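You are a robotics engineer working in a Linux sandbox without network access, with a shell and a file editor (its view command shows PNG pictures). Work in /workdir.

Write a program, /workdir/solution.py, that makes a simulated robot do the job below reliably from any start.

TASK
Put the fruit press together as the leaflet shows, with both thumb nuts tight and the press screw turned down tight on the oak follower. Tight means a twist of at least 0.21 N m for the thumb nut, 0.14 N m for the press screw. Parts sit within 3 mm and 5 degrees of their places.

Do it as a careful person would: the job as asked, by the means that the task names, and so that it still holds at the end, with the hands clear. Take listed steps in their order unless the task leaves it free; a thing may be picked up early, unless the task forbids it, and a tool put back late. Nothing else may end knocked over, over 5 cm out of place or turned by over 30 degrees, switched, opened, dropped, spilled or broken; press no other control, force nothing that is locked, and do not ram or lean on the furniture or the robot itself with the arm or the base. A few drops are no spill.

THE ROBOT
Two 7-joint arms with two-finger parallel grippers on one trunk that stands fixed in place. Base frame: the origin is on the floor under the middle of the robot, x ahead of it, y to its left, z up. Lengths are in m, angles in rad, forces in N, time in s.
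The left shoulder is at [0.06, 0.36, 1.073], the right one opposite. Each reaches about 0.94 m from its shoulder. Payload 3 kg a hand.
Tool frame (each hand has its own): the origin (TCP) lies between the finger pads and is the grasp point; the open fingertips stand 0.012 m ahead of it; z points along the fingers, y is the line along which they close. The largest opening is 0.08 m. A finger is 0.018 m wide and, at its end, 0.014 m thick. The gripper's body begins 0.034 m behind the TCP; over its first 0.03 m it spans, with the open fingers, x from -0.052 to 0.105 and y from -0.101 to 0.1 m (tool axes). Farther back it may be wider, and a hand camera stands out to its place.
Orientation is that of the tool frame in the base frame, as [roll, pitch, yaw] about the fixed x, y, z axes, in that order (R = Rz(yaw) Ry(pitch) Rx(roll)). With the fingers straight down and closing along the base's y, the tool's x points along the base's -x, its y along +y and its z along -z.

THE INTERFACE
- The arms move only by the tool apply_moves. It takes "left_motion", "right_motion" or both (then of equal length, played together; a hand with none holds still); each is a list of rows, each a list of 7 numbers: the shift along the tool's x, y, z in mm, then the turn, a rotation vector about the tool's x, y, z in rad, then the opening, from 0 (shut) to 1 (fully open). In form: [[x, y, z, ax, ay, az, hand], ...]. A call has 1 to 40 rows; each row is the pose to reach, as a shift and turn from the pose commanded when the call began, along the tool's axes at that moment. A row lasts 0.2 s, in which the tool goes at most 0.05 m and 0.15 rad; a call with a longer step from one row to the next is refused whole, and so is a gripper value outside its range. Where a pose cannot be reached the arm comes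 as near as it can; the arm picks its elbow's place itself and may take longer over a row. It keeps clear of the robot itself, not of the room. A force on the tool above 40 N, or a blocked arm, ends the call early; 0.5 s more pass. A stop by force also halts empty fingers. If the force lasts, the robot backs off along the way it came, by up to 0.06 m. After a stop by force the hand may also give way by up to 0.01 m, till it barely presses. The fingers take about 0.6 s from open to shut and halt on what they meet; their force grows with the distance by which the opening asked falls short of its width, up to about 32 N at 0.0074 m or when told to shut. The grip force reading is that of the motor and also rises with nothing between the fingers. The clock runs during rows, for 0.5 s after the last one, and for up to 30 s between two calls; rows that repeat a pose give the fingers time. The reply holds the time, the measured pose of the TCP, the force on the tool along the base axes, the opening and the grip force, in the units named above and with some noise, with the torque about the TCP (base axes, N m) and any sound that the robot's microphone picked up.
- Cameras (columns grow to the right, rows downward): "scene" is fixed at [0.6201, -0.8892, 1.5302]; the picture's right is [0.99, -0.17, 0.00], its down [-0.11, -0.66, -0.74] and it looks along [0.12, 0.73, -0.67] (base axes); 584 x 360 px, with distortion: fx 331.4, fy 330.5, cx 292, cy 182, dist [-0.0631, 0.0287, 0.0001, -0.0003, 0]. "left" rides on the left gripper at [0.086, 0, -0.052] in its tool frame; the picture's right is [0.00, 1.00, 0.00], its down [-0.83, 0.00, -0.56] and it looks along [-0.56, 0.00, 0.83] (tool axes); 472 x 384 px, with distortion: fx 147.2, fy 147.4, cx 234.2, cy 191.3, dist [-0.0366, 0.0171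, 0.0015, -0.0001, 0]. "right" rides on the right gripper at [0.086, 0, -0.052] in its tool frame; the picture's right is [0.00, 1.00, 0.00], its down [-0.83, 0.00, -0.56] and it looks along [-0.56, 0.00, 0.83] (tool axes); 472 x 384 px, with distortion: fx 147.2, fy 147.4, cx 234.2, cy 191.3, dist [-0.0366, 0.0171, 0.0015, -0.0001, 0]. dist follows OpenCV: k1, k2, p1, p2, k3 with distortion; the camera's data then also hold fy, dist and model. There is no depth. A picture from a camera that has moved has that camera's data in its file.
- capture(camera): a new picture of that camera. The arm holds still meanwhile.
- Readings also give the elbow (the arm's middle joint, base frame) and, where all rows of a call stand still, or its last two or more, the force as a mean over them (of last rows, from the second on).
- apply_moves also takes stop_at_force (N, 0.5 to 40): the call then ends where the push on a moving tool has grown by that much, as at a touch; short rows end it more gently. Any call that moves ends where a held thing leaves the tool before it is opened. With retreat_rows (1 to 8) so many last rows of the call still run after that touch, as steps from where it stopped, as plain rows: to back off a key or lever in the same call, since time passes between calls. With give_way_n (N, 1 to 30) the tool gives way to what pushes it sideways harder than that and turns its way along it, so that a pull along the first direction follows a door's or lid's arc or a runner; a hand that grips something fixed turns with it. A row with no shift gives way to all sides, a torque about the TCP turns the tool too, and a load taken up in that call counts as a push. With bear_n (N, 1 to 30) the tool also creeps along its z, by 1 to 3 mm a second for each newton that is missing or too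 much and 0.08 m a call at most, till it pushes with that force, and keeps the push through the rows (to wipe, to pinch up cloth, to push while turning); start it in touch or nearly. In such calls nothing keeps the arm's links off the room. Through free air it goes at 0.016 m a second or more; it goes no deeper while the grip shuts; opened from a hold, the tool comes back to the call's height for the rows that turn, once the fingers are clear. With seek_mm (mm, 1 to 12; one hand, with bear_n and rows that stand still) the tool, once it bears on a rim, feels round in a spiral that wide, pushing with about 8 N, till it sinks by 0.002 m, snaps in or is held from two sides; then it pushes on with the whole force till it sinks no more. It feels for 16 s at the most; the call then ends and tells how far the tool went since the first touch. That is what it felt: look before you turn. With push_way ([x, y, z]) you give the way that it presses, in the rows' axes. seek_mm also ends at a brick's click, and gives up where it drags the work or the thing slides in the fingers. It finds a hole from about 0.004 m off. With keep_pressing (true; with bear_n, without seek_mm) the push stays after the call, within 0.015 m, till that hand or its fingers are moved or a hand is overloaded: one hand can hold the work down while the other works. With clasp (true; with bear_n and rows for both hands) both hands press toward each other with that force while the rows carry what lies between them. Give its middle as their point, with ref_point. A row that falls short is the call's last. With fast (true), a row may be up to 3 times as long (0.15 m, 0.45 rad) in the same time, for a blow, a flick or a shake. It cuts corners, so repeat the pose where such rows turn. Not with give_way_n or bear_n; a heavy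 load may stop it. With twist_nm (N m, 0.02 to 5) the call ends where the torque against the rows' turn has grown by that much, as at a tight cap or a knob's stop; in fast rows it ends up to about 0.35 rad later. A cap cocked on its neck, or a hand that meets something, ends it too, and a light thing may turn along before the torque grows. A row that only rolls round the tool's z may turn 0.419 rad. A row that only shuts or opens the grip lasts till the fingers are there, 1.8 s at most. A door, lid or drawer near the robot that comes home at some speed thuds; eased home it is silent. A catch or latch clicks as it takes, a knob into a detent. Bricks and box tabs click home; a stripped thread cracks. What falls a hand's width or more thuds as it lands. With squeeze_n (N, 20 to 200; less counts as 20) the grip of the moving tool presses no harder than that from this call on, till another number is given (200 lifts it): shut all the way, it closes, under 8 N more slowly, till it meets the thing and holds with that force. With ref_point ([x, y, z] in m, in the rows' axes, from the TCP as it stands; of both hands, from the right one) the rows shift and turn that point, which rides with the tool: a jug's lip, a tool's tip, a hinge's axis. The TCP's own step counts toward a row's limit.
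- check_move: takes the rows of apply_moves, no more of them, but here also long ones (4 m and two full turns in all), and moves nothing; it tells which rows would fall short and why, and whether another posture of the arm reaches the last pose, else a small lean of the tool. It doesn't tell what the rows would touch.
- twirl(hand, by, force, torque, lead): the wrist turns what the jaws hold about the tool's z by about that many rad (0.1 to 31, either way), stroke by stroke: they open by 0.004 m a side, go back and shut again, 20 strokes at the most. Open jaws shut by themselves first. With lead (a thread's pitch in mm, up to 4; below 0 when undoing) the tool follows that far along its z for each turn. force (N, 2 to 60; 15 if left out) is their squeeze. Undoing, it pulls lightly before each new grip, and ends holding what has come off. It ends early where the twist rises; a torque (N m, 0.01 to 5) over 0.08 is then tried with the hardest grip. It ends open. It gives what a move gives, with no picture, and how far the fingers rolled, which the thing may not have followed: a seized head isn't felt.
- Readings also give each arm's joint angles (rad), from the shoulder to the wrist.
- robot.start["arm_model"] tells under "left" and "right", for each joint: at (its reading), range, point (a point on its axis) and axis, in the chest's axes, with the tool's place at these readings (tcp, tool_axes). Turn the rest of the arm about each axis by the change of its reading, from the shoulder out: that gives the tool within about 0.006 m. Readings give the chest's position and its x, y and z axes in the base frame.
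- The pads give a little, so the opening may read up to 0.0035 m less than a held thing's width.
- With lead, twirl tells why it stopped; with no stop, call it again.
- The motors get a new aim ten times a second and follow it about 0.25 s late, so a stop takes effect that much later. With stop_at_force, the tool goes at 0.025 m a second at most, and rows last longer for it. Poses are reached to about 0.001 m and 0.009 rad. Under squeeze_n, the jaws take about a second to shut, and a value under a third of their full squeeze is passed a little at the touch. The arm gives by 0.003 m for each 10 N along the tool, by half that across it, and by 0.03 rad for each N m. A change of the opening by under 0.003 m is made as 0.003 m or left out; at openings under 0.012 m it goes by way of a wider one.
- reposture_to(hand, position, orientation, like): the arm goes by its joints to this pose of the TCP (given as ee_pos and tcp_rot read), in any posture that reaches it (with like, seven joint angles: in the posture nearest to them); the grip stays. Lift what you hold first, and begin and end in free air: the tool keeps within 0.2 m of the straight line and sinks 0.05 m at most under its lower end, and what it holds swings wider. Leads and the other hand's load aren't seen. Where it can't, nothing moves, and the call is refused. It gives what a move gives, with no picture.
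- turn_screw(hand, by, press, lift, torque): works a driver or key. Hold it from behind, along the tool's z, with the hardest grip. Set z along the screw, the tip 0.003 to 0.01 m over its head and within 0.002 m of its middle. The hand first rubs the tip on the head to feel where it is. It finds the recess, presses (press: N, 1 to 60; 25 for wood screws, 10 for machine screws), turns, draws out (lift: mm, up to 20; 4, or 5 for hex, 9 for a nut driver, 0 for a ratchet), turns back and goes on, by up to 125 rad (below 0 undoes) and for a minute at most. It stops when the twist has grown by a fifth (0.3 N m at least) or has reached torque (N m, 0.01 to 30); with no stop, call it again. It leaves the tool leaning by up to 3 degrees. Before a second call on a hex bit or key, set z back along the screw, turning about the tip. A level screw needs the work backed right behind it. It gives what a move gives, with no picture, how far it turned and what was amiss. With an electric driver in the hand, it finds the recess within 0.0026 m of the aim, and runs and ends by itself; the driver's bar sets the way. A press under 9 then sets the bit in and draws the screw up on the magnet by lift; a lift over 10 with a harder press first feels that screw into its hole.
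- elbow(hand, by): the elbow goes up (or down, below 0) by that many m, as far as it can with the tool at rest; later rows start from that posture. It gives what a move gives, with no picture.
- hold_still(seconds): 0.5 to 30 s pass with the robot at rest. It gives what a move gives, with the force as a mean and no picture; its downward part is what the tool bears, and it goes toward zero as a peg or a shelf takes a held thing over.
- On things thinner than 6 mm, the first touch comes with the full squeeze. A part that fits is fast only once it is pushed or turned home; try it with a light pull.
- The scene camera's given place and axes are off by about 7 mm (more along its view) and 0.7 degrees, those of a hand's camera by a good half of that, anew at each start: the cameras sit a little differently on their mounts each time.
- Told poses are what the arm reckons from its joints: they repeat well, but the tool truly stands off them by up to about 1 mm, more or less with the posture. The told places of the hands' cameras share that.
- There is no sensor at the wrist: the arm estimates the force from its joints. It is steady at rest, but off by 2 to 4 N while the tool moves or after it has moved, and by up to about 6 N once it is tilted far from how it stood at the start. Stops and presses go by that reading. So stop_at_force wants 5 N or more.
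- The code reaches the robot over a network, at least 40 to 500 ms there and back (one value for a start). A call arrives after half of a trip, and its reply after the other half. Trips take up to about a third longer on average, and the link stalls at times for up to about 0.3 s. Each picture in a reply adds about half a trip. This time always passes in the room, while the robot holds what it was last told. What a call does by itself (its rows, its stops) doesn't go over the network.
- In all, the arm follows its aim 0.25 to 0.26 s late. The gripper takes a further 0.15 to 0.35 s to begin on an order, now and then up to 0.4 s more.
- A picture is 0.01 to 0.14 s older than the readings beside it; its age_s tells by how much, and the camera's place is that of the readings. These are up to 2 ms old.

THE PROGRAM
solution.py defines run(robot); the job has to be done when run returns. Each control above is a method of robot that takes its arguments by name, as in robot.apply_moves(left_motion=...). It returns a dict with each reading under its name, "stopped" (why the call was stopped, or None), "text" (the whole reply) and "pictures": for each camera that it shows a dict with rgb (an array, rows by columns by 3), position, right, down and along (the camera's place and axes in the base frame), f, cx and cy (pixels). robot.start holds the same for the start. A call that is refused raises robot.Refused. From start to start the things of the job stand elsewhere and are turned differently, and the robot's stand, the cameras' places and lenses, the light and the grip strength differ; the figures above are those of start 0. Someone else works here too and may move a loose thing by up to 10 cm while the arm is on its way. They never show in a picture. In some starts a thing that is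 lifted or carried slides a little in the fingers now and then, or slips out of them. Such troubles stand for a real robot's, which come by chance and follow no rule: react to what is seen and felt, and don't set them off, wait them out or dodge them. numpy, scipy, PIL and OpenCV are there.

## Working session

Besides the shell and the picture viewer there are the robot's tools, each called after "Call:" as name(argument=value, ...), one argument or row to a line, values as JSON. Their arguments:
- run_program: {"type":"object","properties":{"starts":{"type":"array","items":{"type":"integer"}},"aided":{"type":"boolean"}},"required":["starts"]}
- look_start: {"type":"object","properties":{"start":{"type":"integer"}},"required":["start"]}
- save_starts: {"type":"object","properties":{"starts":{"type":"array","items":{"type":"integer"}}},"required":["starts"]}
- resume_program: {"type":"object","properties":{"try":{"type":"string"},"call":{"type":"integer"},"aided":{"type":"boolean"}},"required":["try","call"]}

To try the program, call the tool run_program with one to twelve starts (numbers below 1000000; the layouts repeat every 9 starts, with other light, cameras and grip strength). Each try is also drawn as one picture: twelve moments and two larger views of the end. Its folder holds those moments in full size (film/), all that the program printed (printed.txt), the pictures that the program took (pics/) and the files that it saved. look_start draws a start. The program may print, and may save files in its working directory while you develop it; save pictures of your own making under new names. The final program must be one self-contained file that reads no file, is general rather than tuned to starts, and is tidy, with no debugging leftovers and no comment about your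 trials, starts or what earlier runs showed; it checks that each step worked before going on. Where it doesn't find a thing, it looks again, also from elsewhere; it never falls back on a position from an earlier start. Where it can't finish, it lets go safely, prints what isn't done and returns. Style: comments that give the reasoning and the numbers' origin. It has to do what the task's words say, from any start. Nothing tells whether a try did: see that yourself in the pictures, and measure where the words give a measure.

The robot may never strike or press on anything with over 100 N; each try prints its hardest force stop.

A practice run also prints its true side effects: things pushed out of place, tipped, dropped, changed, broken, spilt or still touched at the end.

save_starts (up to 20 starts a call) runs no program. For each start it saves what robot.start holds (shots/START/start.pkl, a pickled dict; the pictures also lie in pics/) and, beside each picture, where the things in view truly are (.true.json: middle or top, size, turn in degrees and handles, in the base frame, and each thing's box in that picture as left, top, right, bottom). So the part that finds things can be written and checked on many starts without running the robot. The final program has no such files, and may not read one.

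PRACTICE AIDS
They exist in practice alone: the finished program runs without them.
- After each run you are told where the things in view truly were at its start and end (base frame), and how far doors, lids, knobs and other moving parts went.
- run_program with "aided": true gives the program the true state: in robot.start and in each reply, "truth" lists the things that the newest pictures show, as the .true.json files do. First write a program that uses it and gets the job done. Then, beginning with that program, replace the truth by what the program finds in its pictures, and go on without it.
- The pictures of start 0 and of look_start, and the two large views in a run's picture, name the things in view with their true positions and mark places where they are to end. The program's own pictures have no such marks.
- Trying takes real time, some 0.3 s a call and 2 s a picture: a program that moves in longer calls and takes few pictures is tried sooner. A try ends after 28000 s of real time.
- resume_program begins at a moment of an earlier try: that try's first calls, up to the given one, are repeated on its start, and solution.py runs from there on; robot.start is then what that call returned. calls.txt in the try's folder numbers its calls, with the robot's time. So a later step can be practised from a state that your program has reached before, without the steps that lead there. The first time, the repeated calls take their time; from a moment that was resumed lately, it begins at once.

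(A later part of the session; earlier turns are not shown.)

View /workdir/tmp/a.png

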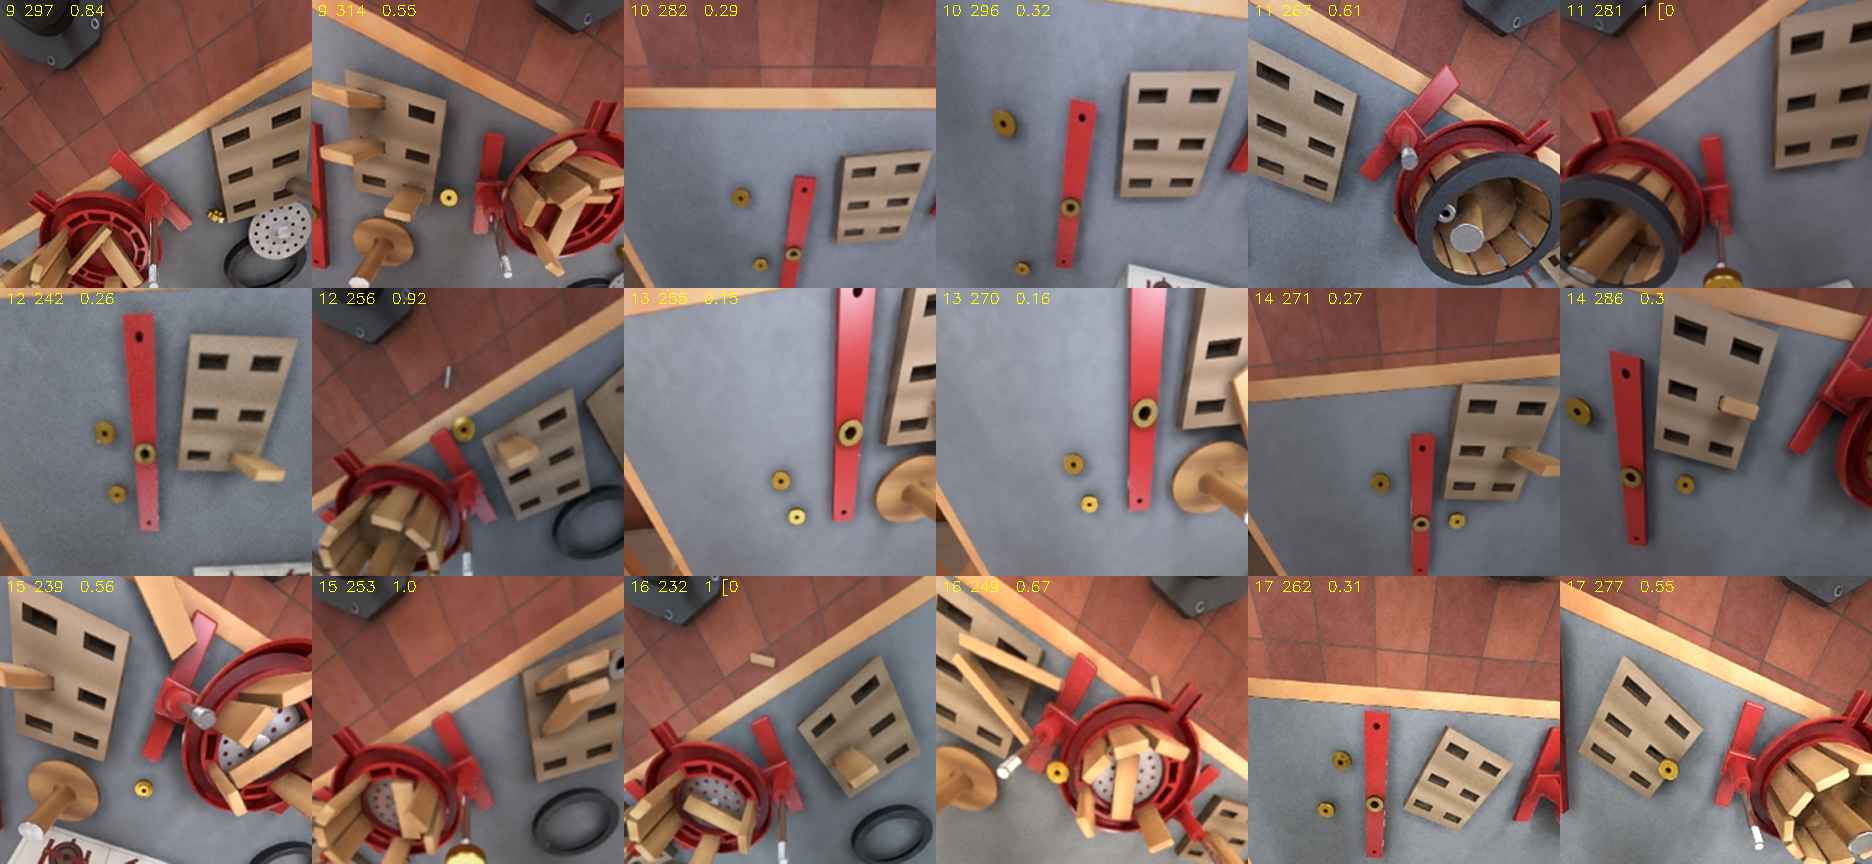

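```bash
cd /workdir; wc -l src/*; cat src/a_geometry.py src/b_parts.py
```

```text
  308 src/a_geometry.py
  166 src/b_parts.py
  322 src/c_vision.py
  169 src/d_arm.py
  221 src/e_bench.py
  433 src/f_job.py
 1619 total
"""Puts the fruit press together with two arms and their hand cameras.

Every part has a small solid model. The models serve to find the parts in the pictures, to measure
how a part sits in the fingers, and to choose grips that reach and touch nothing else.
Lengths are in m, angles in rad, forces in N. A pose is a 4 x 4 matrix.
"""
from dataclasses import dataclass
from functools import partial
from itertools import islice

import cv2
import numpy as np
from scipy.spatial import cKDTree
from scipy.spatial.transform import Rotation
from scipy.stats import siegelslopes

# ----------------------------------------------------------------------------------------------
# Poses and solids
# ----------------------------------------------------------------------------------------------

UP = np.array([0.0, 0.0, 1.0])
TURN = 2 * np.pi
SIDES = 24  # a 24-gon stays within 1 % of its circle
RED, OAK, WALNUT, BRASS, PALE, BLACK, GREY, HOLE, MIRROR = range(9)


def frame(place=(0, 0, 0), yaw=0.0, turn=None):
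    """The pose at a place, turned about the upright by yaw or by a rotation vector."""
    pose = np.eye(4)
    pose[:3, :3] = Rotation.from_rotvec((0, 0, yaw) if turn is None else turn).as_matrix()
    pose[:3, 3] = place
    return pose


def inverse(pose):
    return np.linalg.inv(pose)


def carry(pose, points):
    return np.asarray(points) @ pose[:3, :3].T + pose[:3, 3]


def shifted(pose, shift):
    return frame(shift) @ pose


def heading(angle):
    angle = np.asarray(angle, float)
    return np.stack([np.cos(angle), np.sin(angle), 0 * angle], -1)


def bearing(vector):
    return np.arctan2(vector[1], vector[0])


def length(vectors):
    return np.linalg.norm(vectors, axis=-1)


def unit(vectors):
    return vectors / np.maximum(length(vectors), 1e-12)[..., None]


def circle(radius, at=(0, 0), count=SIDES, phase=0.0):
    return radius * heading(phase + TURN * np.arange(count) / count) + [*at, 0]


def rectangle(size, at=(0, 0), yaw=0.0):
    corners = np.array([[1, 1, 0], [-1, 1, 0], [-1, -1, 0], [1, -1, 0]]) * [*size, 0] / 2
    return carry(frame([*at, 0], yaw), corners)


def along(start, end, spacing):
    """Evenly spaced points of a line, without its ends."""
    count = max(1, int(length(end - start) / spacing))
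    return start + (np.arange(count)[:, None] + 0.5) / count * (end - start)


class Shape:
    """A solid made of upright prisms, with the edges and colours by which it is recognised."""

    EDGE_SPACING = 0.004  # about 4 pixels in a close view
    SKIN_SPACING = 0.008  # as thick as the thinnest obstacle, a tie rod

    def __init__(self, bevel=0.0):
        self.bevel = bevel  # the radius to which its outer edges are rounded
        self.hulls = np.zeros((0, SIDES + 2, 4))  # per prism its planes: inside, n . p + d < 0
        self.balls = np.zeros((0, 4))  # per prism a sphere round it
        self.skin = np.zeros((0, 3))  # points all over its surface
        self.coat = np.zeros((0, 4))  # their normals and colours
        self.edges = np.zeros((0, 16))  # point, tangent, the two faces' normals and widths, darkness, bevel
        self.barrels = []  # round sides, whose outline depends on the viewer
        self.spots = np.zeros((0, 4))  # point, colour

    def block(self, outline, low, high, colour=MIRROR):
        """A convex prism that blocks the view and the hand, but whose edges are not looked for."""
        ahead = np.roll(outline, -1, 0)
        normals = np.cross(unit(ahead - outline), UP)
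        planes = np.vstack([np.c_[normals, -(normals * outline).sum(1)], [0, 0, -1, low], [0, 0, 1, -high]])
        self.hulls = np.concatenate([self.hulls, [np.resize(planes, (SIDES + 2, 4))]])
        middle = outline.mean(0)
        radius = np.hypot(length(outline - middle).max(), (high - low) / 2)
        self.balls = np.vstack([self.balls, [*middle[:2], (low + high) / 2, radius]])
        sides = [np.vstack([a, along(a, b, self.SKIN_SPACING)]) for a, b in zip(outline, ahead)]
        rim, outward = np.vstack(sides), np.repeat(normals, [len(side) for side in sides], 0)
        rings = int(length(rim - middle).min() / self.SKIN_SPACING) + 1
        lid = np.vstack([middle + (rim - middle) * k / rings for k in range(rings)])
        levels = np.linspace(low, high, int((high - low) / self.SKIN_SPACING) + 2)
        skin = np.vstack([rim + z * UP for z in levels] + [lid + low * UP, lid + high * UP])
        _, kept = np.unique(np.round(skin / (0.6 * self.SKIN_SPACING)), axis=0, return_index=True)
        facing = np.vstack([outward] * len(levels) + [0 * lid - UP, 0 * lid + UP])
        self.skin = np.vstack([self.skin, skin[kept]])
        self.coat = np.vstack([self.coat, np.c_[facing[kept], np.full(len(kept), colour)]])
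        return self

    def ring_block(self, inner, outer, low, high, colour):
        count = 16
        inside, outside = circle(inner, count=count), circle(outer, count=count)
        for k in range(count):
            self.block(np.array([inside[k - 1], outside[k - 1], outside[k], inside[k]]), low, high, colour)
        return self

    def add_edge(self, points, tangent, first, second, widths, dark=False):
        rows = np.zeros((len(points), 16))
        rows[:, :3], rows[:, 3:6], rows[:, 6:9], rows[:, 9:12] = points, tangent, first, second
        rows[:, 12:] = *widths, dark, 0 if dark else self.bevel
        self.edges = np.vstack([self.edges, rows])

    def add_spots(self, points, colour):
        if colour != MIRROR:
            self.spots = np.vstack([self.spots, np.c_[points, np.full(len(points), colour)]])

    def rim(self, radius, z, at=(0, 0), facing=1, side=1, widths=(1, 1), dark=False):
        """A round edge between a level face (facing up or down) and a wall (side: out or in)."""
        normals = circle(1, count=int(np.clip(TURN * radius / self.EDGE_SPACING, 16 - 10 * dark, 64)))
        self.add_edge(radius * normals + [*at, z], np.cross(UP, normals), facing * UP, side * normals, widths, dark)
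        return self

    def border(self, outline, z, facing=1, side=1, widths=(1, 1), dark=False):
        for start, end in zip(outline, np.roll(outline, -1, 0)):
            tangent = unit(end - start)
            spacing = np.clip(self.EDGE_SPACING, *(length(end - start) / np.array([24, 6.1])))
            self.add_edge(along(start, end, spacing) + z * UP, tangent, facing * UP,
                          side * np.cross(tangent, UP), widths, dark)
        return self

    def prism(self, outline, low, high, colour):
        self.block(outline, low, high, colour)
        sides = np.roll(outline, -1, 0) - outline
        normals, widths = np.cross(unit(sides), UP), length(sides)
        for z, facing in (low, -1), (high, 1):
            self.border(outline, z, facing, widths=(widths.min(), high - low))
            inset = 0.8 * outline + 0.2 * outline.mean(0) + z * UP
            self.add_spots(np.vstack([along(a, b, 0.03) for a, b in zip(inset, np.roll(inset, -1, 0))]), colour)
        for k, corner in enumerate(outline):
            self.add_edge(along(corner + low * UP, corner + high * UP, 2 * self.EDGE_SPACING), UP,
                          normals[k - 1], normals[k], (widths[k - 1], widths[k]))
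            middle = corner + sides[k] / 2
            self.add_spots(along(middle + low * UP, middle + high * UP, 0.03), colour)
        return self

    def drum(self, radius, low, high, colour, at=(0, 0), bore=0.0, ends=None):
        """A cylinder, whose ends may have another colour. Its bore is only a dark mark."""
        self.block(circle(radius, at), low, high, colour).barrels.append((*at, low, high, radius))
        for z, facing in (low, -1), (high, 1):
            self.rim(radius, z, at, facing, widths=(radius - bore, high - low))
            self.add_spots(circle(0.6 * radius + 0.4 * bore, at, 6) + z * UP, colour if ends is None else ends)
            if bore:
                self.hole(bore, z, at, facing)
        for point in circle(radius, at, 6):
            self.add_spots(along(point + low * UP, point + high * UP, 0.03), colour)
        return self

    def hole(self, radius, z, at=(0, 0), facing=1):
        self.add_spots([[*at, z]], HOLE)
        return self.rim(radius, z, at, facing, side=-1, dark=True)

    def slot(self, outline, z):
        self.add_spots([outline.mean(0) + z * UP], HOLE)
        return self.border(outline, z, side=-1, dark=True)

    def join(self, other, pose):
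        """Adds another shape that stands upright on this one."""
        pose = frame(pose[:3, 3], bearing(pose[:3, 0]))
        self.hulls = np.concatenate([self.hulls, other.hulls @ inverse(pose)])
        self.balls = np.vstack([self.balls, np.c_[carry(pose, other.balls[:, :3]), other.balls[:, 3]]])
        self.skin = np.vstack([self.skin, carry(pose, other.skin)])
        self.coat = np.vstack([self.coat, np.c_[other.coat[:, :3] @ pose[:3, :3].T, other.coat[:, 3]]])
        self.spots = np.vstack([self.spots, np.c_[carry(pose, other.spots[:, :3]), other.spots[:, 3]]])
        ways = (other.edges[:, 3:12].reshape(-1, 3) @ pose[:3, :3].T).reshape(-1, 9)
        self.edges = np.vstack([self.edges, np.c_[carry(pose, other.edges[:, :3]), ways, other.edges[:, 12:]]])
        for x, y, low, high, radius in other.barrels:
            x, y, z = carry(pose, (x, y, 0))
            self.barrels.append((x, y, z + low, z + high, radius))
        return self

    def outline(self, eye, focal):
        """The edges that face an eye: points, tangents and, at holes, the way to the dark side."""
        points, tangents, first, second = np.split(self.edges[:, :12], 4, axis=1)
        sight = unit(eye - points)
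        facing = np.c_[(first * sight).sum(1), (second * sight).sum(1)]
        pixels = facing * self.edges[:, 12:14] * (focal / length(eye - points))[:, None]
        # A crease within 3 pixels of the next edge cannot be told from it.
        kept = (facing.max(1) > 0) & ((facing.min(1) <= 0) | (pixels.min(1) > 3))
        # A rounded edge shows at the middle of its rounding, or where the line of sight grazes it.
        outward, grazed = first + second, np.cross(tangents, sight)
        grazed *= np.sign((grazed * outward).sum(1))[:, None]
        shown = unit(np.where(facing.min(1)[:, None] > 0, outward, grazed))
        points = points + self.edges[:, 15:] * (shown - outward / (1 + (first * second).sum(1))[:, None])
        rows = [np.c_[points, tangents, second * self.edges[:, 14:15]][kept]]
        for x, y, low, high, radius in self.barrels:
            toward = eye[:2] - (x, y)
            if length(toward) > 1.5 * radius:
                for normal in heading(bearing(toward) + np.arccos(radius / length(toward)) * np.array([1, -1])):
                    foot = radius * normal + (x, y, 0)
                    line = along(foot + low * UP, foot + high * UP, self.EDGE_SPACING)
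                    rows.append(np.c_[line, np.tile([*UP, 0, 0, 0], (len(line), 1))])
        return np.vstack(rows)

    def hides(self, points, eye, margin):
        """Which points the shape, grown by a margin, hides from the eye."""
        sight = eye - points
        offsets = self.balls[None, :, :3] - points[:, None]
        nearest = np.clip(np.einsum('pbk,pk->pb', offsets, sight) / (sight ** 2).sum(1)[:, None], 0, 1)
        rays, prisms = np.nonzero(length(offsets - nearest[..., None] * sight[:, None]) < self.balls[:, 3] + 0.002)
        planes = self.hulls[prisms]
        outside = np.einsum('nsk,nk->ns', planes[..., :3], points[rays]) + planes[..., 3] - margin
        rate = np.einsum('nsk,nk->ns', planes[..., :3], sight[rays])
        crossing = -outside / np.where(rate == 0, 1e-12, rate)
        enters = np.where(rate < 0, crossing, 0).max(1, initial=0)
        leaves = np.where(rate >= 0, crossing, 1).min(1, initial=1)
        return np.isin(np.arange(len(points)), rays[enters < leaves])

    def gap(self, points, enough):
        """The least distance of some points from the shape; distances above 'enough' are not told."""
        near = ((points[:, None] - self.balls[None, :, :3]) ** 2).sum(-1) < (self.balls[:, 3] + enough) ** 2
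        for prism in np.flatnonzero(near.any(0)):
            planes = self.hulls[prism]
            enough = min(enough, (points[near[:, prism]] @ planes[:, :3].T + planes[:, 3]).max(1).min())
        return enough


class Thing:
    """A shape at a pose, with the things that ride on it."""

    def __init__(self, name, shape, pose):
        self.name, self.shape, self.pose = name, shape, pose
        self.riders = []
        self.original = self  # a thing that is tried at other poses must not hide itself

    @property
    def place(self):
        return self.pose[:3, 3]

    @property
    def skin(self):
        return carry(self.pose, self.shape.skin)

    @property
    def middle(self):
        return carry(self.pose, (self.shape.skin.min(0) + self.shape.skin.max(0)) / 2)

    @property
    def tilt(self):
        return np.arccos(np.clip(self.pose[2, 2], -1, 1))

    def overturned(self):
        return self.at(self.pose @ frame(self.shape.skin[:, 2].max() * UP, turn=(TURN / 2, 0, 0)))

    def at(self, pose):
        twin = Thing(self.name, self.shape, pose)
        twin.original = self.original
        return twin

    def move_to(self, pose):
        for rider in self.riders:
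            rider.move_to(pose @ inverse(self.pose) @ rider.pose)
        self.pose = pose

    def laden(self):
        """The thing and its riders as one solid."""
        shape = Shape()
        for member in [self, *self.riders]:
            shape.join(member.shape, inverse(self.pose) @ member.pose)
        whole = self.at(self.pose)
        whole.shape = shape
        return whole


class Relief:
    """How high some things reach over each spot of a floor, with a margin round them."""

    CELL, CORNER, CELLS = 0.004, np.array([0.2, -1.2]), np.array([300, 600])

    def __init__(self, floor, things, margin=0.0):
        tops = np.full(self.CELLS, floor, np.float32)
        for thing in things:
            np.maximum.at(tops, self.cells(thing.skin), thing.skin[:, 2])
        brush = cv2.getStructuringElement(cv2.MORPH_ELLIPSE, (2 * round(margin / self.CELL) + 1,) * 2)
        self.tops = cv2.dilate(cv2.morphologyEx(tops, cv2.MORPH_CLOSE, np.ones((5, 5))), brush)

    def cells(self, points):
        cells = np.clip(((points[..., :2] - self.CORNER) / self.CELL).astype(int), 0, self.CELLS - 1)
        return cells[..., 0], cells[..., 1]

    def clearance(self, points):
        """How far a set of points, or each of several sets, could sink before it touches."""
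        return (points[..., 2] - self.tops[self.cells(points)]).min(-1)


# ----------------------------------------------------------------------------------------------
# The parts. Sizes were measured on the parts; z = 0 is the face on which a part stands.
# ----------------------------------------------------------------------------------------------

STAVES = 11
STAVE_SIZE, STAVE_HEIGHT = (0.012, 0.032), 0.105
SOCKET_RADIUS, SOCKET_TOP, WELL_FLOOR, WELL_RADIUS = 0.066, 0.0484, 0.030, 0.056
ROD_SPAN, POST_TOP, ROD_TOP = 0.125, 0.100, 0.2055
DISC_HEIGHT, HOOP_HEIGHT, FOLLOWER_HEIGHT, SLEEVE_HEIGHT = 0.017, 0.021, 0.118, 0.072
BAR_HEIGHT, BOSS_TOP, NUT_HEIGHT, SCREW_HEIGHT = 0.018, 0.026, 0.016, 0.1
RACK_SLOTS = [(x, y) for x in (-0.052, 0, 0.052) for y in (-0.031, 0.031)]
RACK_FLOOR, RACK_TOP, STAND_TOP = 0.008, 0.0262, 0.012
STAND_PEGS, STAND_SCREW = (-0.052, -0.008), 0.04


def base_shape():
    """The axis of the basket is z, and x points away from the spout, at the first socket."""
    shape = Shape().ring_block(WELL_RADIUS, 0.079, 0.02, SOCKET_TOP, RED).ring_block(0.099, 0.1028, 0.02, 0.0508, RED)
    shape.block(circle(0.1), 0.02, WELL_FLOOR, RED).rim(0.1028, 0.0508)
    shape.add_spots(np.vstack([circle(0.03, count=4), circle(0.09, count=12)]) + WELL_FLOOR * UP, RED)
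    for angle in TURN * np.arange(STAVES) / STAVES:
        shape.slot(rectangle(STAVE_SIZE, SOCKET_RADIUS * heading(angle)[:2], angle), SOCKET_TOP)
    shape.block(rectangle((0.04, 0.024), (-0.113, 0)), 0.027, 0.04, RED)
    shape.add_spots([[-0.112, 0, 0.032], [-0.125, 0, 0.032]], RED)
    for y in -ROD_SPAN, ROD_SPAN:
        shape.join(Shape(bevel=0.0015).prism(rectangle((0.1685, 0.0265)), 0, 0.013, RED), frame((0, 1.006 * y, 0)))
        shape.block(rectangle((0.03, 0.0456), (0, 0.974 * y)), 0, 0.027, RED)
        shape.drum(0.0112, 0.027, POST_TOP, RED, (0, y))
        shape.block(circle(0.004, (0, y)), POST_TOP, ROD_TOP).barrels.append((0, y, POST_TOP, ROD_TOP, 0.0038))
        shape.rim(0.0036, ROD_TOP, (0, y), widths=(0, 1))
    return shape


def disc_shape():
    shape = Shape().drum(0.0547, 0, 0.003, MIRROR, ends=PALE).drum(0.0105, 0.003, DISC_HEIGHT, MIRROR)
    shape.add_spots(circle(0.05, count=12) + 0.003 * UP, PALE)
    return shape


def hoop_shape():
    """A wall that goes round the staves, and on top a flange that rests on them."""
    shape = Shape().ring_block(0.0745, 0.0785, 0, 0.018, BLACK).ring_block(0.0613, 0.078, 0.018, HOOP_HEIGHT, BLACK)
    shape.rim(0.0785, 0, facing=-1).rim(0.078, HOOP_HEIGHT, widths=(0.016, HOOP_HEIGHT))
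    shape.rim(0.0613, HOOP_HEIGHT, side=-1).barrels.append((0, 0, 0, HOOP_HEIGHT, 0.0782))
    shape.add_spots(circle(0.069, count=12) + HOOP_HEIGHT * UP, BLACK)
    return shape


def bar_shape():
    shape = Shape().prism(rectangle((0.2855, 0.034)), 0, BAR_HEIGHT, RED)
    shape.drum(0.015, BAR_HEIGHT, BOSS_TOP, BRASS, bore=0.0072)
    for x in -ROD_SPAN, ROD_SPAN:
        shape.hole(0.0045, BAR_HEIGHT, (x, 0))
        shape.add_spots([[x * share, 0, BAR_HEIGHT] for share in (0.3, 0.55)], RED)
    return shape


def screw_shape():
    """The knob is a hexagon with cut corners; two of its flats face along y."""
    knob = np.vstack([carry(frame(yaw=TURN * (k + 0.5) / 6), [[0.025, -0.01, 0], [0.025, 0.01, 0]]) for k in range(6)])
    return Shape().drum(0.006, 0, 0.085, MIRROR).prism(knob, 0.085, 0.098, BLACK)


def rack_shape():
    shape = Shape().prism(rectangle((0.1475, 0.119)), 0, RACK_TOP, WALNUT)
    for slot in RACK_SLOTS:
        shape.slot(rectangle((0.014, 0.034), slot), RACK_TOP)
    return shape


def stand_shape():
    shape = Shape().prism(rectangle((0.14, 0.07)), 0, STAND_TOP, WALNUT)
    return shape.drum(0.02, STAND_TOP, 0.038, WALNUT, (STAND_SCREW, 0))


BASE, DISC, HOOP, BAR = base_shape(), disc_shape(), hoop_shape(), bar_shape()
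SCREW, RACK, STAND = screw_shape(), rack_shape(), stand_shape()
STAVE = Shape(bevel=0.0024).prism(rectangle(STAVE_SIZE), 0, STAVE_HEIGHT, OAK)
FOLLOWER = Shape().drum(0.058, 0, 0.015, OAK).drum(0.0148, 0.015, FOLLOWER_HEIGHT, OAK, ends=PALE)
SLEEVE = Shape().drum(0.011, 0, SLEEVE_HEIGHT, MIRROR, bore=0.0043, ends=PALE)
NUT = Shape().drum(0.009, 0, 0.0055, BRASS).drum(0.0147, 0.0055, NUT_HEIGHT, BRASS, bore=0.004)


def finger_shape(opening):
    """Both fingers in the tool frame, for an opening in m; they widen toward the palm."""
    shape = Shape()
    for side in -1, 1:
        shape.block(rectangle((0.018, 0.014), (0, side * (opening / 2 + 0.007))), -0.012, 0.012)
        shape.block(rectangle((0.02, 0.017), (0, side * (opening / 2 + 0.013))), -0.024, -0.012)
        shape.block(rectangle((0.02, 0.016), (0, side * (opening / 2 + 0.019))), -0.034, -0.024)
    return shape


def body_shape():
    """The gripper's body, the block on its back, the camera on its arm, and the wrist, in the tool frame."""
    shape = Shape().block(rectangle((0.046, 0.204)), -0.05, -0.034).block(rectangle((0.06, 0.204)), -0.115, -0.05)
    shape.block(rectangle((0.025, 0.036), (-0.0405, 0)), -0.087, -0.045)
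    shape.block(rectangle((0.036, 0.03), (0.09, 0)), -0.088, -0.049)
    shape.block(rectangle((0.05, 0.03), (0.05, 0)), -0.11, -0.08)
    return shape.block(circle(0.047), -0.29, -0.1).block(rectangle((0.05, 0.18)), -0.155, -0.11)


BODY = body_shape()
# The forearm's end, round the axis of the sixth joint; it bulges toward the robot's middle.
KNUCKLES = {side: Shape().block(circle(0.052), *ends).block(rectangle((0.1, 0.088), (0, -0.044)), -0.052, 0.052)
            for side, ends in (('left', (-0.13, 0.055)), ('right', (-0.055, 0.13)))}
FINGERS_DOWN = np.diag([-1.0, 1, -1, 1])
ANY_YAW = tuple(TURN * np.arange(24) / 24)


@dataclass(frozen=True)
class Kind:
    """How a kind of part is taken and put in."""

    shape: Shape
    width: float  # between the pads
    opening: float  # of the fingers on their way to it and from it
    floor: float  # height of the fingertips on the part
    yaws: tuple  # of the hand on the part
    seats: list  # its places on the base
    tops: list  # spots at which the fingers can press it home
    entry: float  # height over its seat at which it first meets the other parts
    mouth: float  # the same for the narrow way in
    guided: float  # the same for where it can be let go
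    last: float = 0.0  # the same for where its thread begins, or the fingers come down on the staves
    offsets: tuple = (0.0,)  # of the grip from the part's axis
    leans: tuple = tuple(np.arange(0, 0.91, 0.075))
    lead: float = 0.0  # of its thread, in mm
    torque: float = 0.0  # in N m: half as much again as the task asks, since the wrist only estimates it


def on_rods(height):
    return [frame((0, y, height)) for y in (ROD_SPAN, -ROD_SPAN)]


# The parts stack: staves and disc stand at the floor's level, the bar lies on the sleeves.
STAVE_TOP, BAR_LEVEL = WELL_FLOOR + STAVE_HEIGHT, POST_TOP + SLEEVE_HEIGHT
FOLLOWER_LEVEL = WELL_FLOOR + DISC_HEIGHT + 0.0005
SOCKETS = [frame(SOCKET_RADIUS * heading(angle) + WELL_FLOOR * UP, angle) for angle in TURN * np.arange(STAVES) / STAVES]
KINDS = {
    'drain disc': Kind(DISC, 0.021, 0.04, 0.0045, ANY_YAW, [frame(WELL_FLOOR * UP)], [DISC_HEIGHT * UP],
                       entry=0.0185, mouth=0.0185, guided=0.008),
    'stave': Kind(STAVE, 0.012, 0.024, 0.084, (TURN / 4, -TURN / 4), SOCKETS, [STAVE_HEIGHT * UP],
                  entry=STAVE_HEIGHT, mouth=0.0185, guided=0.012),
    'hoop': Kind(HOOP, 0.017, 0.034, 0.011, ANY_YAW, [frame((STAVE_TOP - 0.018) * UP)],
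                 circle(0.069, count=3, phase=TURN / 4) + HOOP_HEIGHT * UP,
                 entry=0.018, mouth=0.018, guided=0.0135, last=0.008, offsets=(0.069, -0.069)),
    'follower': Kind(FOLLOWER, 0.03, 0.05, 0.094, ANY_YAW, [frame(FOLLOWER_LEVEL * UP)], [FOLLOWER_HEIGHT * UP],
                     entry=0.091, mouth=0.091, guided=0.03),
    'sleeve': Kind(SLEEVE, 0.022, 0.036, 0.056, ANY_YAW, on_rods(POST_TOP), [],
                   entry=0.1055, mouth=0.1055, guided=0.07, last=0.013),
    'crossbar': Kind(BAR, 0.034, 0.05, 0.002, (0, TURN / 2), [frame(BAR_LEVEL * UP, TURN / 4)],
                     [(x, 0, BAR_HEIGHT) for x in (0.09, -0.09)], entry=0.0335, mouth=0.0335, guided=0.006),
    'thumb nut': Kind(NUT, 0.029, 0.045, 0.003, ANY_YAW, on_rods(BAR_LEVEL + BAR_HEIGHT), [NUT_HEIGHT * UP],
                      entry=0.0157, mouth=0.0157, guided=0.011, last=0.006, lead=1.25, torque=0.31),
    'press screw': Kind(SCREW, 0.0505, 0.068, 0.08, ANY_YAW[::4], [frame((FOLLOWER_LEVEL + FOLLOWER_HEIGHT) * UP)],
                        [SCREW_HEIGHT * UP], entry=0.033, mouth=0.033, guided=0.022, last=0.016, lead=3, torque=0.25),
}


def grip_on(kind, yaw, lean, offset):
    """The tool's pose on a part. The pads' middle, 6 mm behind their ends, lies on the part's axis."""
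    height = kind.floor + 0.006 * np.cos(lean) + 0.009 * abs(np.sin(lean))
    return frame(yaw=yaw) @ frame((0, offset, height), turn=(0, -lean, 0)) @ FINGERS_DOWN @ frame((0, 0, -0.006))
```

```bash
cd /workdir; cat src/c_vision.py
```

```text
# ----------------------------------------------------------------------------------------------
# Seeing
# ----------------------------------------------------------------------------------------------

# Colours as log(R / G), log(G / B) and log brightness, less those of the bench: middles and half widths.
COLOURS = {RED: ((1.15, 0.07, -0.5), (0.7, 0.25, 2)), OAK: ((0.29, 0.38, 0), (0.15, 0.19, 1)),
           WALNUT: ((0.17, 0.19, -0.4), (0.11, 0.13, 0.9)), BRASS: ((0.27, 0.85, -0.2), (0.2, 0.48, 1.2)),
           PALE: ((0.05, 0.06, 0.45), (0.12, 0.12, 0.48)), BLACK: ((0.04, 0.02, -0.9), (0.13, 0.13, 0.62)),
           GREY: ((0, 0, -0.1), (0.09, 0.09, 0.6))}
FOUND = 0.3  # a part that is there scores 0.4 to 0.8, anything else under 0.2 as a rule


class Eye:
    """A hand camera: how it truly sits on its mount, and what the bench's grey looks like to it."""

    def __init__(self):
        self.correction = np.eye(4)
        self.grey = None


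class View:
    """One picture, freed of distortion, with its edge and colour maps."""

    def __init__(self, picture, eye, hand):
        self.eye, self.hand = eye, hand
        self.told = frame(picture['position'])
        self.told[:3, :3] = Rotation.from_matrix(np.c_[picture['right'], picture['down'], picture['along']]).as_matrix()
        self.focal = np.array([picture['f'], picture.get('fy', picture['f'])])
        self.centre = np.array([picture['cx'], picture['cy']])
        lens = np.array([[self.focal[0], 0, self.centre[0]], [0, self.focal[1], self.centre[1]], [0, 0, 1]])
        self.size = np.array(picture['rgb'].shape[1::-1])
        maps = cv2.initUndistortRectifyMap(lens, np.array(picture.get('dist', [0.0] * 5), float), None, lens,
                                           tuple(int(n) for n in self.size), cv2.CV_32FC1)
        image = cv2.remap(picture['rgb'].astype(np.float32), *maps, cv2.INTER_CUBIC, borderMode=cv2.BORDER_REPLICATE)
        # Lower down the picture shows only the gripper's body.
        self.size[1] = self.centre[1] + 0.75 * self.focal[1]
        self.image = image[:self.size[1]].clip(0, 255)
        self.slope_u, self.slope_v = (cv2.Scharr(self.image, -1, *way) / 32 for way in ((1, 0), (0, 1)))
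        # The way of each edge as a doubled angle; the strength levels off above the grain's.
        uu, vv, uv = ((a * b).mean(2) for a, b in ((self.slope_u,) * 2, (self.slope_v,) * 2, (self.slope_u, self.slope_v)))
        total = uu + vv
        self.ways = np.dstack([uu - vv, 2 * uv]) / (total + 9 + 3 * np.median(total))[..., None]
        self.colours = self.colour_maps()

    def colour_maps(self):
        light = np.log(cv2.GaussianBlur(self.image, (0, 0), 0.7) + 6)
        level = light.mean(2)
        tint = np.dstack([light[..., :2] - light[..., 1:], level])
        if self.eye.grey is None:
            # The bench is the commonest grey in a first view from above.
            greys = tint[:int(0.8 * len(tint))].reshape(-1, 3)
            self.eye.grey = np.median(greys[np.abs(greys[:, :2]).max(1) < 0.25], 0)
        maps = [1 / (1 + (((tint - self.eye.grey - middle) / width) ** 2).sum(2) ** 2)
                for middle, width in COLOURS.values()]
        maps.append(np.clip((cv2.GaussianBlur(level, (0, 0), 4) - level) / 0.2, 0, 1))
        return [m.astype(np.float32) for m in maps]

    @property
    def pose(self):
        return self.told @ self.eye.correction

    def pixels(self, points):
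        """Where points in the camera's axes show, and whether they are in the picture."""
        depth = np.maximum(points[..., 2:], 1e-3)
        pixels = points[..., :2] / depth * self.focal + self.centre
        return pixels, (depth[..., 0] > 0.01) & ((pixels > 6) & (pixels < self.size - 7)).all(-1)

    @staticmethod
    def across(points, tangents):
        """Unit normals, in the picture, of edges given in the camera's axes."""
        way = unit(tangents[..., :2] * points[..., 2:] - points[..., :2] * tangents[..., 2:])
        return np.stack([-way[..., 1], way[..., 0]], -1)

    def visible(self, thing, others):
        """The edges and colour spots of a thing that nothing known hides, in the thing's own axes."""
        eye = (inverse(thing.pose) @ self.pose)[:3, 3]
        edges, spots = thing.shape.outline(eye, self.focal[0]), thing.shape.spots
        points = np.vstack([edges[:, :3], spots[:, :3]])
        seen = self.pixels(carry(inverse(self.pose) @ thing.pose, points))[1]
        seen[seen] = ~thing.shape.hides(points[seen], eye, -0.001)
        for other in [self.hand, *others]:
            if other.original is not thing.original:
                into = inverse(other.pose)
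                seen[seen] = ~other.shape.hides(carry(into @ thing.pose, points[seen]), (into @ self.pose)[:3, 3], 0.001)
        return edges[seen[:len(edges)]], spots[seen[len(edges):]]

    def evidence(self, edges, spots, poses):
        """For many poses of a thing: the sums of edge and of colour agreement, and their counts."""
        into = (inverse(self.pose) @ poses).astype(np.float32)
        turn, shift = into[:, :3, :3].transpose(0, 2, 1), into[:, None, :3, 3]
        sums = np.zeros((4, len(poses)))
        if len(edges):
            points = edges[:, :3].astype(np.float32) @ turn + shift
            pixels, inside = self.pixels(points)
            u, v = np.moveaxis(self.across(points, edges[:, 3:6].astype(np.float32) @ turn), -1, 0)
            ways = lookup(self.ways, pixels)
            sums[0] = ((ways[..., 0] * (u * u - v * v) + ways[..., 1] * 2 * u * v) * inside).sum(1)
            sums[1] = inside.sum(1)
        for colour in np.unique(spots[:, 3]):
            pixels, inside = self.pixels(spots[spots[:, 3] == colour, :3].astype(np.float32) @ turn + shift)
            sums[2] += (lookup(self.colours[int(colour)], pixels) * inside).sum(1)
            sums[3] += inside.sum(1)
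        return sums

    def find_edges(self, edges, pose, reach):
        """Looks across each edge for the picture's own: the pixels found, their normals and weights."""
        into = inverse(self.pose) @ pose
        points = carry(into, edges[:, :3])
        pixels, _ = self.pixels(points)
        normals = self.across(points, edges[:, 3:6] @ into[:3, :3].T)
        dark = np.sign(((self.pixels(points + 1e-4 * edges[:, 6:] @ into[:3, :3].T)[0] - pixels) * normals).sum(1))
        steps = np.arange(-reach - 0.25, reach + 0.3, 0.25)
        line = pixels[:, None] + steps[:, None] * normals[:, None]
        slope = (lookup(self.slope_u, line, cv2.INTER_CUBIC) * normals[:, :1, None]
                 + lookup(self.slope_v, line, cv2.INTER_CUBIC) * normals[:, 1:, None])
        strength = np.where(dark[:, None] == 0, length(slope), -dark[:, None] * slope.sum(2) / np.sqrt(3))
        before, middle, after = strength[:, :-2], strength[:, 1:-1], strength[:, 2:]
        merit = np.where((middle >= before) & (middle > after), middle, 0) * np.exp(-(steps[1:-1] / reach) ** 2)
        best = np.arange(len(edges)), merit.argmax(1)
        bend = np.minimum(before[best] - 2 * middle[best] + after[best], -1e-6)
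        offsets = steps[1:-1][best[1]] + 0.125 * np.clip((before[best] - after[best]) / bend, -1, 1)
        # Slopes under 4 grey levels a pixel are grain; from 16 on an edge counts in full.
        weights = np.where(merit[best] > 0, np.clip((middle[best] - 4) / 12, 0, 1), 0)
        return pixels + offsets[:, None] * normals, normals, weights


def lookup(image, pixels, how=cv2.INTER_LINEAR):
    return cv2.remap(image, np.clip(pixels, -9, 9999).astype(np.float32), None, how)


def scores(views, samples, poses):
    """How well the pictures bear out each pose, from 0 to 1: edge agreement, scaled by that of colour."""
    result = []
    for chunk in np.array_split(poses, len(poses) // 2000 + 1):
        edge, edge_count, colour, colour_count = sum(view.evidence(*sample, chunk) for view, sample in zip(views, samples))
        # The added counts keep a few lucky points from passing for a whole part.
        result.append(edge / (edge_count + 5) * (0.3 + 0.7 * (colour + 0.5) / (colour_count + 1)))
    return np.concatenate(result)


def score(views, thing, others):
    return scores(views, [view.visible(thing, others) for view in views], thing.pose[None])[0]


def fit(views, thing, others, spread, pivot=None, eye_spread=(0,) * 6, reaches=(3, 2, 1.5, 1.5)):
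    """Moves a thing till its edges lie on those of the pictures, and returns its pose.

    spread: how far it may plausibly shift and turn, in the axes of pivot; 0 holds that freedom.
    eye_spread: the same for the camera on its mount, which is then corrected along with it.
    """
    pivot = frame(thing.place) if pivot is None else pivot
    spread = np.r_[spread, eye_spread]
    eye, start = views[0].eye, views[0].eye.correction
    change, pose = np.zeros(12), thing.pose
    for reach in reaches:
        samples = [view.visible(thing.at(pose), others)[0] for view in views]
        found = [(view, edges[:, :3], *view.find_edges(edges, pose, reach))
                 for view, edges in zip(views, samples) if len(edges)]
        for _ in range(4):
            # Gauss-Newton steps in units of the spread; an edge is taken to be good to a pixel.
            normal, pull = np.eye(12), -change / np.maximum(spread, 1e-9)
            for view, points, pixels, normals, weights in found:
                into = inverse(view.pose)
                points = carry(into @ pose, points)
                misses = ((view.pixels(points)[0] - pixels) * normals).sum(1)
                slope = normals * view.focal / points[:, 2:]
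                slope = np.c_[slope, -(slope * points[:, :2]).sum(1) / points[:, 2]]
                axes, origin = (into @ pivot)[:3, :3], carry(into @ pivot, change[:3])
                rates = np.c_[slope @ axes, np.cross(points - origin, slope) @ axes, -slope, -np.cross(points, slope)] * spread
                weights = weights / (1 + (misses / (0.3 * reach)) ** 2)
                normal += rates.T @ (rates * weights[:, None])
                pull -= rates.T @ (misses * weights)
            change += np.linalg.solve(normal, pull) * spread
            pose = pivot @ frame(change[:3], turn=change[3:6]) @ inverse(pivot) @ thing.pose
            eye.correction = start @ frame(change[6:9], turn=change[9:])
    return pose


def moved(pose, pivot, changes):
    """A pose after each of many changes: three shifts and three turns in the axes of pivot."""
    moves = np.tile(np.eye(4), (len(changes), 1, 1))
    moves[:, :3, :3], moves[:, :3, 3] = Rotation.from_rotvec(changes[:, 3:]).as_matrix(), changes[:, :3]
    return pivot @ moves @ (inverse(pivot) @ pose)


def variants(pose, pivot, *ranges):
    return moved(pose, pivot, np.stack(np.meshgrid(*ranges, indexing='ij'), -1).reshape(-1, 6))


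def span(half, step):
    count = int(round(half / step))
    return step * np.arange(-count, count + 1)


def match(views, thing, others, shift, turn, step=0.002):
    """The best pose of a thing on its support within a shift and a turn of where it is, and its score."""
    middle = thing.skin.mean(0)
    size = length((thing.skin - middle)[:, :2]).max()
    poses = variants(thing.pose, frame(middle), span(shift, step), span(shift, step), [0], [0], [0],
                     span(turn, 1.5 * step / size))
    marks = scores(views, [view.visible(thing, others) for view in views], poses)
    return poses[marks.argmax()], marks.max()


def settle(views, thing, others, shift, turn):
    """Like match, but to a fraction of a pixel."""
    pose, _ = match(views, thing, others, shift, turn)
    pose = fit(views, thing.at(pose), others, (0.003, 0.003, 0, 0, 0, 0.2 * turn))
    return pose, score(views, thing.at(pose), others)


def search(views, thing, others, middle, half, turn):
    """Looks for a thing all over a piece of the bench; returns its best pose and the score.

    turn: how far, either way, it may be turned from how it stands now.
    Its colours, on a coarse grid, pick the places at which its edges are then tried.
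    """
    step, size = 0.008, length(thing.shape.skin - thing.shape.skin.mean(0)).max()
    yaw_step = min(0.3, 2 * step / size)
    start = shifted(thing.pose, (middle - thing.skin.mean(0)) * (1, 1, 0))
    poses = variants(start, frame(middle), span(half[0], step), span(half[1], step), [0], [0], [0], span(turn, yaw_step))
    # Each of its colours has to show, so their shares are multiplied.
    spots = thing.shape.spots[~thing.shape.hides(thing.shape.spots[:, :3], thing.pose[2, :3], -0.0005)]
    marks = np.ones(len(poses))
    for colour in set(spots[:, 3]) - {HOLE}:
        sample = np.random.default_rng(0).permutation(spots[spots[:, 3] == colour])[:20]
        for chunk in np.array_split(np.arange(len(poses)), len(poses) // 20000 + 1):
            *_, agreement, count = sum(view.evidence([], sample, poses[chunk]) for view in views)
            marks[chunk] *= 0.1 + agreement / (count + 0.3 * len(sample))
    anchors = carry(inverse(start), middle + circle(0.5 * size * (turn > 0), count=2))
    ends = anchors @ poses[:, :3, :3].transpose(0, 2, 1) + poses[:, None, :3, 3]
    taken = [other.skin[:, :2] for other in others if other is not thing]
    if taken:
        room = 0.3 * np.ptp(thing.shape.skin, axis=0)[:2].min()
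        marks[cKDTree(np.vstack(taken)).query(ends.mean(1)[:, :2], distance_upper_bound=room)[0] < room] = 0
    found = []
    for _ in range(20):
        best = marks.argmax()
        found.append(match(views, thing.at(poses[best]), others, 1.6 * step, yaw_step * (turn > 0), 0.003))
        marks[length(ends - ends[best]).max(1) < 2.6 * step] = 0
    found.sort(key=lambda hit: -hit[1])
    return max((settle(views, thing.at(pose), others, 0.006, 0.1 * (turn > 0)) for pose, _ in found[:4]), key=lambda hit: hit[1])


class Clues:
    """Where a picture shows a shape's colours although nothing known explains them."""

    def __init__(self, view, shape, others, on_bench):
        self.view = view
        chosen = np.random.default_rng(0).permutation(len(shape.skin))[:80]
        self.points, self.coat = shape.skin[chosen].astype(np.float32), shape.coat[chosen].astype(np.float32)
        # The known things are painted from the back to the front, with their depth and colour.
        points = carry(inverse(view.pose), np.vstack([other.skin for other in others]))
        colours = np.concatenate([other.shape.coat[:, 3] for other in others])
        pixels, inside = view.pixels(points)
        known = np.full((*view.image.shape[:2], 2), -1, np.float32)
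        for k in sorted(np.flatnonzero(inside), key=lambda k: -points[k, 2]):
            radius = 0.6 * Shape.SKIN_SPACING * view.focal[0] / points[k, 2]
            cv2.circle(known, np.round(pixels[k]).astype(int), round(radius), (points[k, 2], colours[k]), -1)
        self.depth = np.where(known[..., 0] < 0, np.inf, known[..., 0]).astype(np.float32)
        beyond = (known[..., 0] < 0) & ~on_bench
        self.maps = {}
        for colour in set(self.coat[:, 3].astype(int)):
            # Steel that faces up mirrors the pale ceiling, but only in a streak.
            surprise = view.colours[PALE] - 0.25 if colour == MIRROR else view.colours[colour] - 0.4
            self.maps[colour] = np.where(beyond | (known[..., 1] == colour), np.minimum(surprise, 0.03), surprise)

    def likeness(self, poses):
        """For many poses of the shape: the sum of the clues over what would show of it."""
        into = (inverse(self.view.pose) @ poses).astype(np.float32)
        turn = into[:, :3, :3].transpose(0, 2, 1)
        points = self.points @ turn + into[:, None, :3, 3]
        pixels, inside = self.view.pixels(points)
        shown = np.maximum(0, -np.einsum('npk,npk->np', self.coat[:, :3] @ turn, unit(points)))
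        shown *= inside & (points[..., 2] < lookup(self.depth, pixels, cv2.INTER_NEAREST) + 0.012)
        shown *= np.where(self.coat[:, 3] == MIRROR, np.maximum(0, poses[:, 2, :3] @ self.coat[:, :3].T), 1)
        return sum((lookup(image, pixels) * shown) @ (self.coat[:, 3] == colour) for colour, image in self.maps.items())


def climb(thing, rate, shift, scales):
    """Shifts and turns a thing at random, by ever less, and keeps what rates best; returns it and its rating."""
    dice, size = np.random.default_rng(0), np.ptp(thing.shape.skin, axis=0) / 2
    # About each axis it is turned so far that its surface moves as much as by the shift.
    spread = shift / np.r_[1, 1, 1, np.hypot(np.roll(size, 1), np.roll(size, 2))]
    for scale in scales:
        pivot = shifted(thing.pose, thing.middle - thing.place)
        poses = moved(thing.pose, pivot, dice.normal(size=(500, 6)) * spread * np.linspace(0, scale, 500)[:, None])
        marks = rate(poses)
        thing = thing.at(poses[marks.argmax()])
    return thing, marks.max()


def sharpen(views, thing, others):
    """Brings a thing that is right to a few mm onto the pictures' edges, in all six freedoms."""
    for shift in 0.005, 0.003:
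        samples = [view.visible(thing, others) for view in views]
        thing, _ = climb(thing, partial(scores, views, samples), shift, (1, 0.7, 0.5))
    return thing.at(fit(views, thing, others, (0.002, 0.002, 0.002, 0.1, 0.1, 0.1), frame(thing.middle), reaches=(2, 1.5)))


def guess(clues, thing, relief, middle, half):
    """Likely poses of a thing that may stand, lie or lean anywhere near a place, the likeliest first."""
    dice, count, found = np.random.default_rng(0), 20000, []
    centre = carry(inverse(thing.pose), thing.middle)

    def rate(poses):
        return np.concatenate([sum(clue.likeness(chunk) for clue in clues) for chunk in np.array_split(poses, len(poses) // 2000 + 1)])

    for tilts in np.zeros(count), dice.normal(TURN / 4, 0.3, count), np.arccos(dice.uniform(-1, 1, count)):
        poses = np.tile(np.eye(4), (count, 1, 1))
        poses[:, :3, :3] = Rotation.from_euler('ZYZ', np.insert(dice.uniform(0, TURN, (count, 2)), 1, tilts, 1)).as_matrix()
        places = middle + dice.uniform(-half, half, (count, 3))
        poses[:, :3, 3] = places - poses[:, :3, :3] @ centre
        poses[:, 2, 3] -= relief.clearance(clues[0].points @ poses[:, :3, :3].transpose(0, 2, 1) + poses[:, None, :3, 3])
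        marks = rate(poses)
        for _ in range(6):
            best = marks.argmax()
            found.append(climb(thing.at(poses[best]), rate, 0.01, (1, 1, 0.7, 0.5, 0.3)))
            marks[length((places - places[best])[:, :2]) < half / 8] = -np.inf
    return [thing for thing, _ in sorted(found, key=lambda hit: -hit[1])]
```

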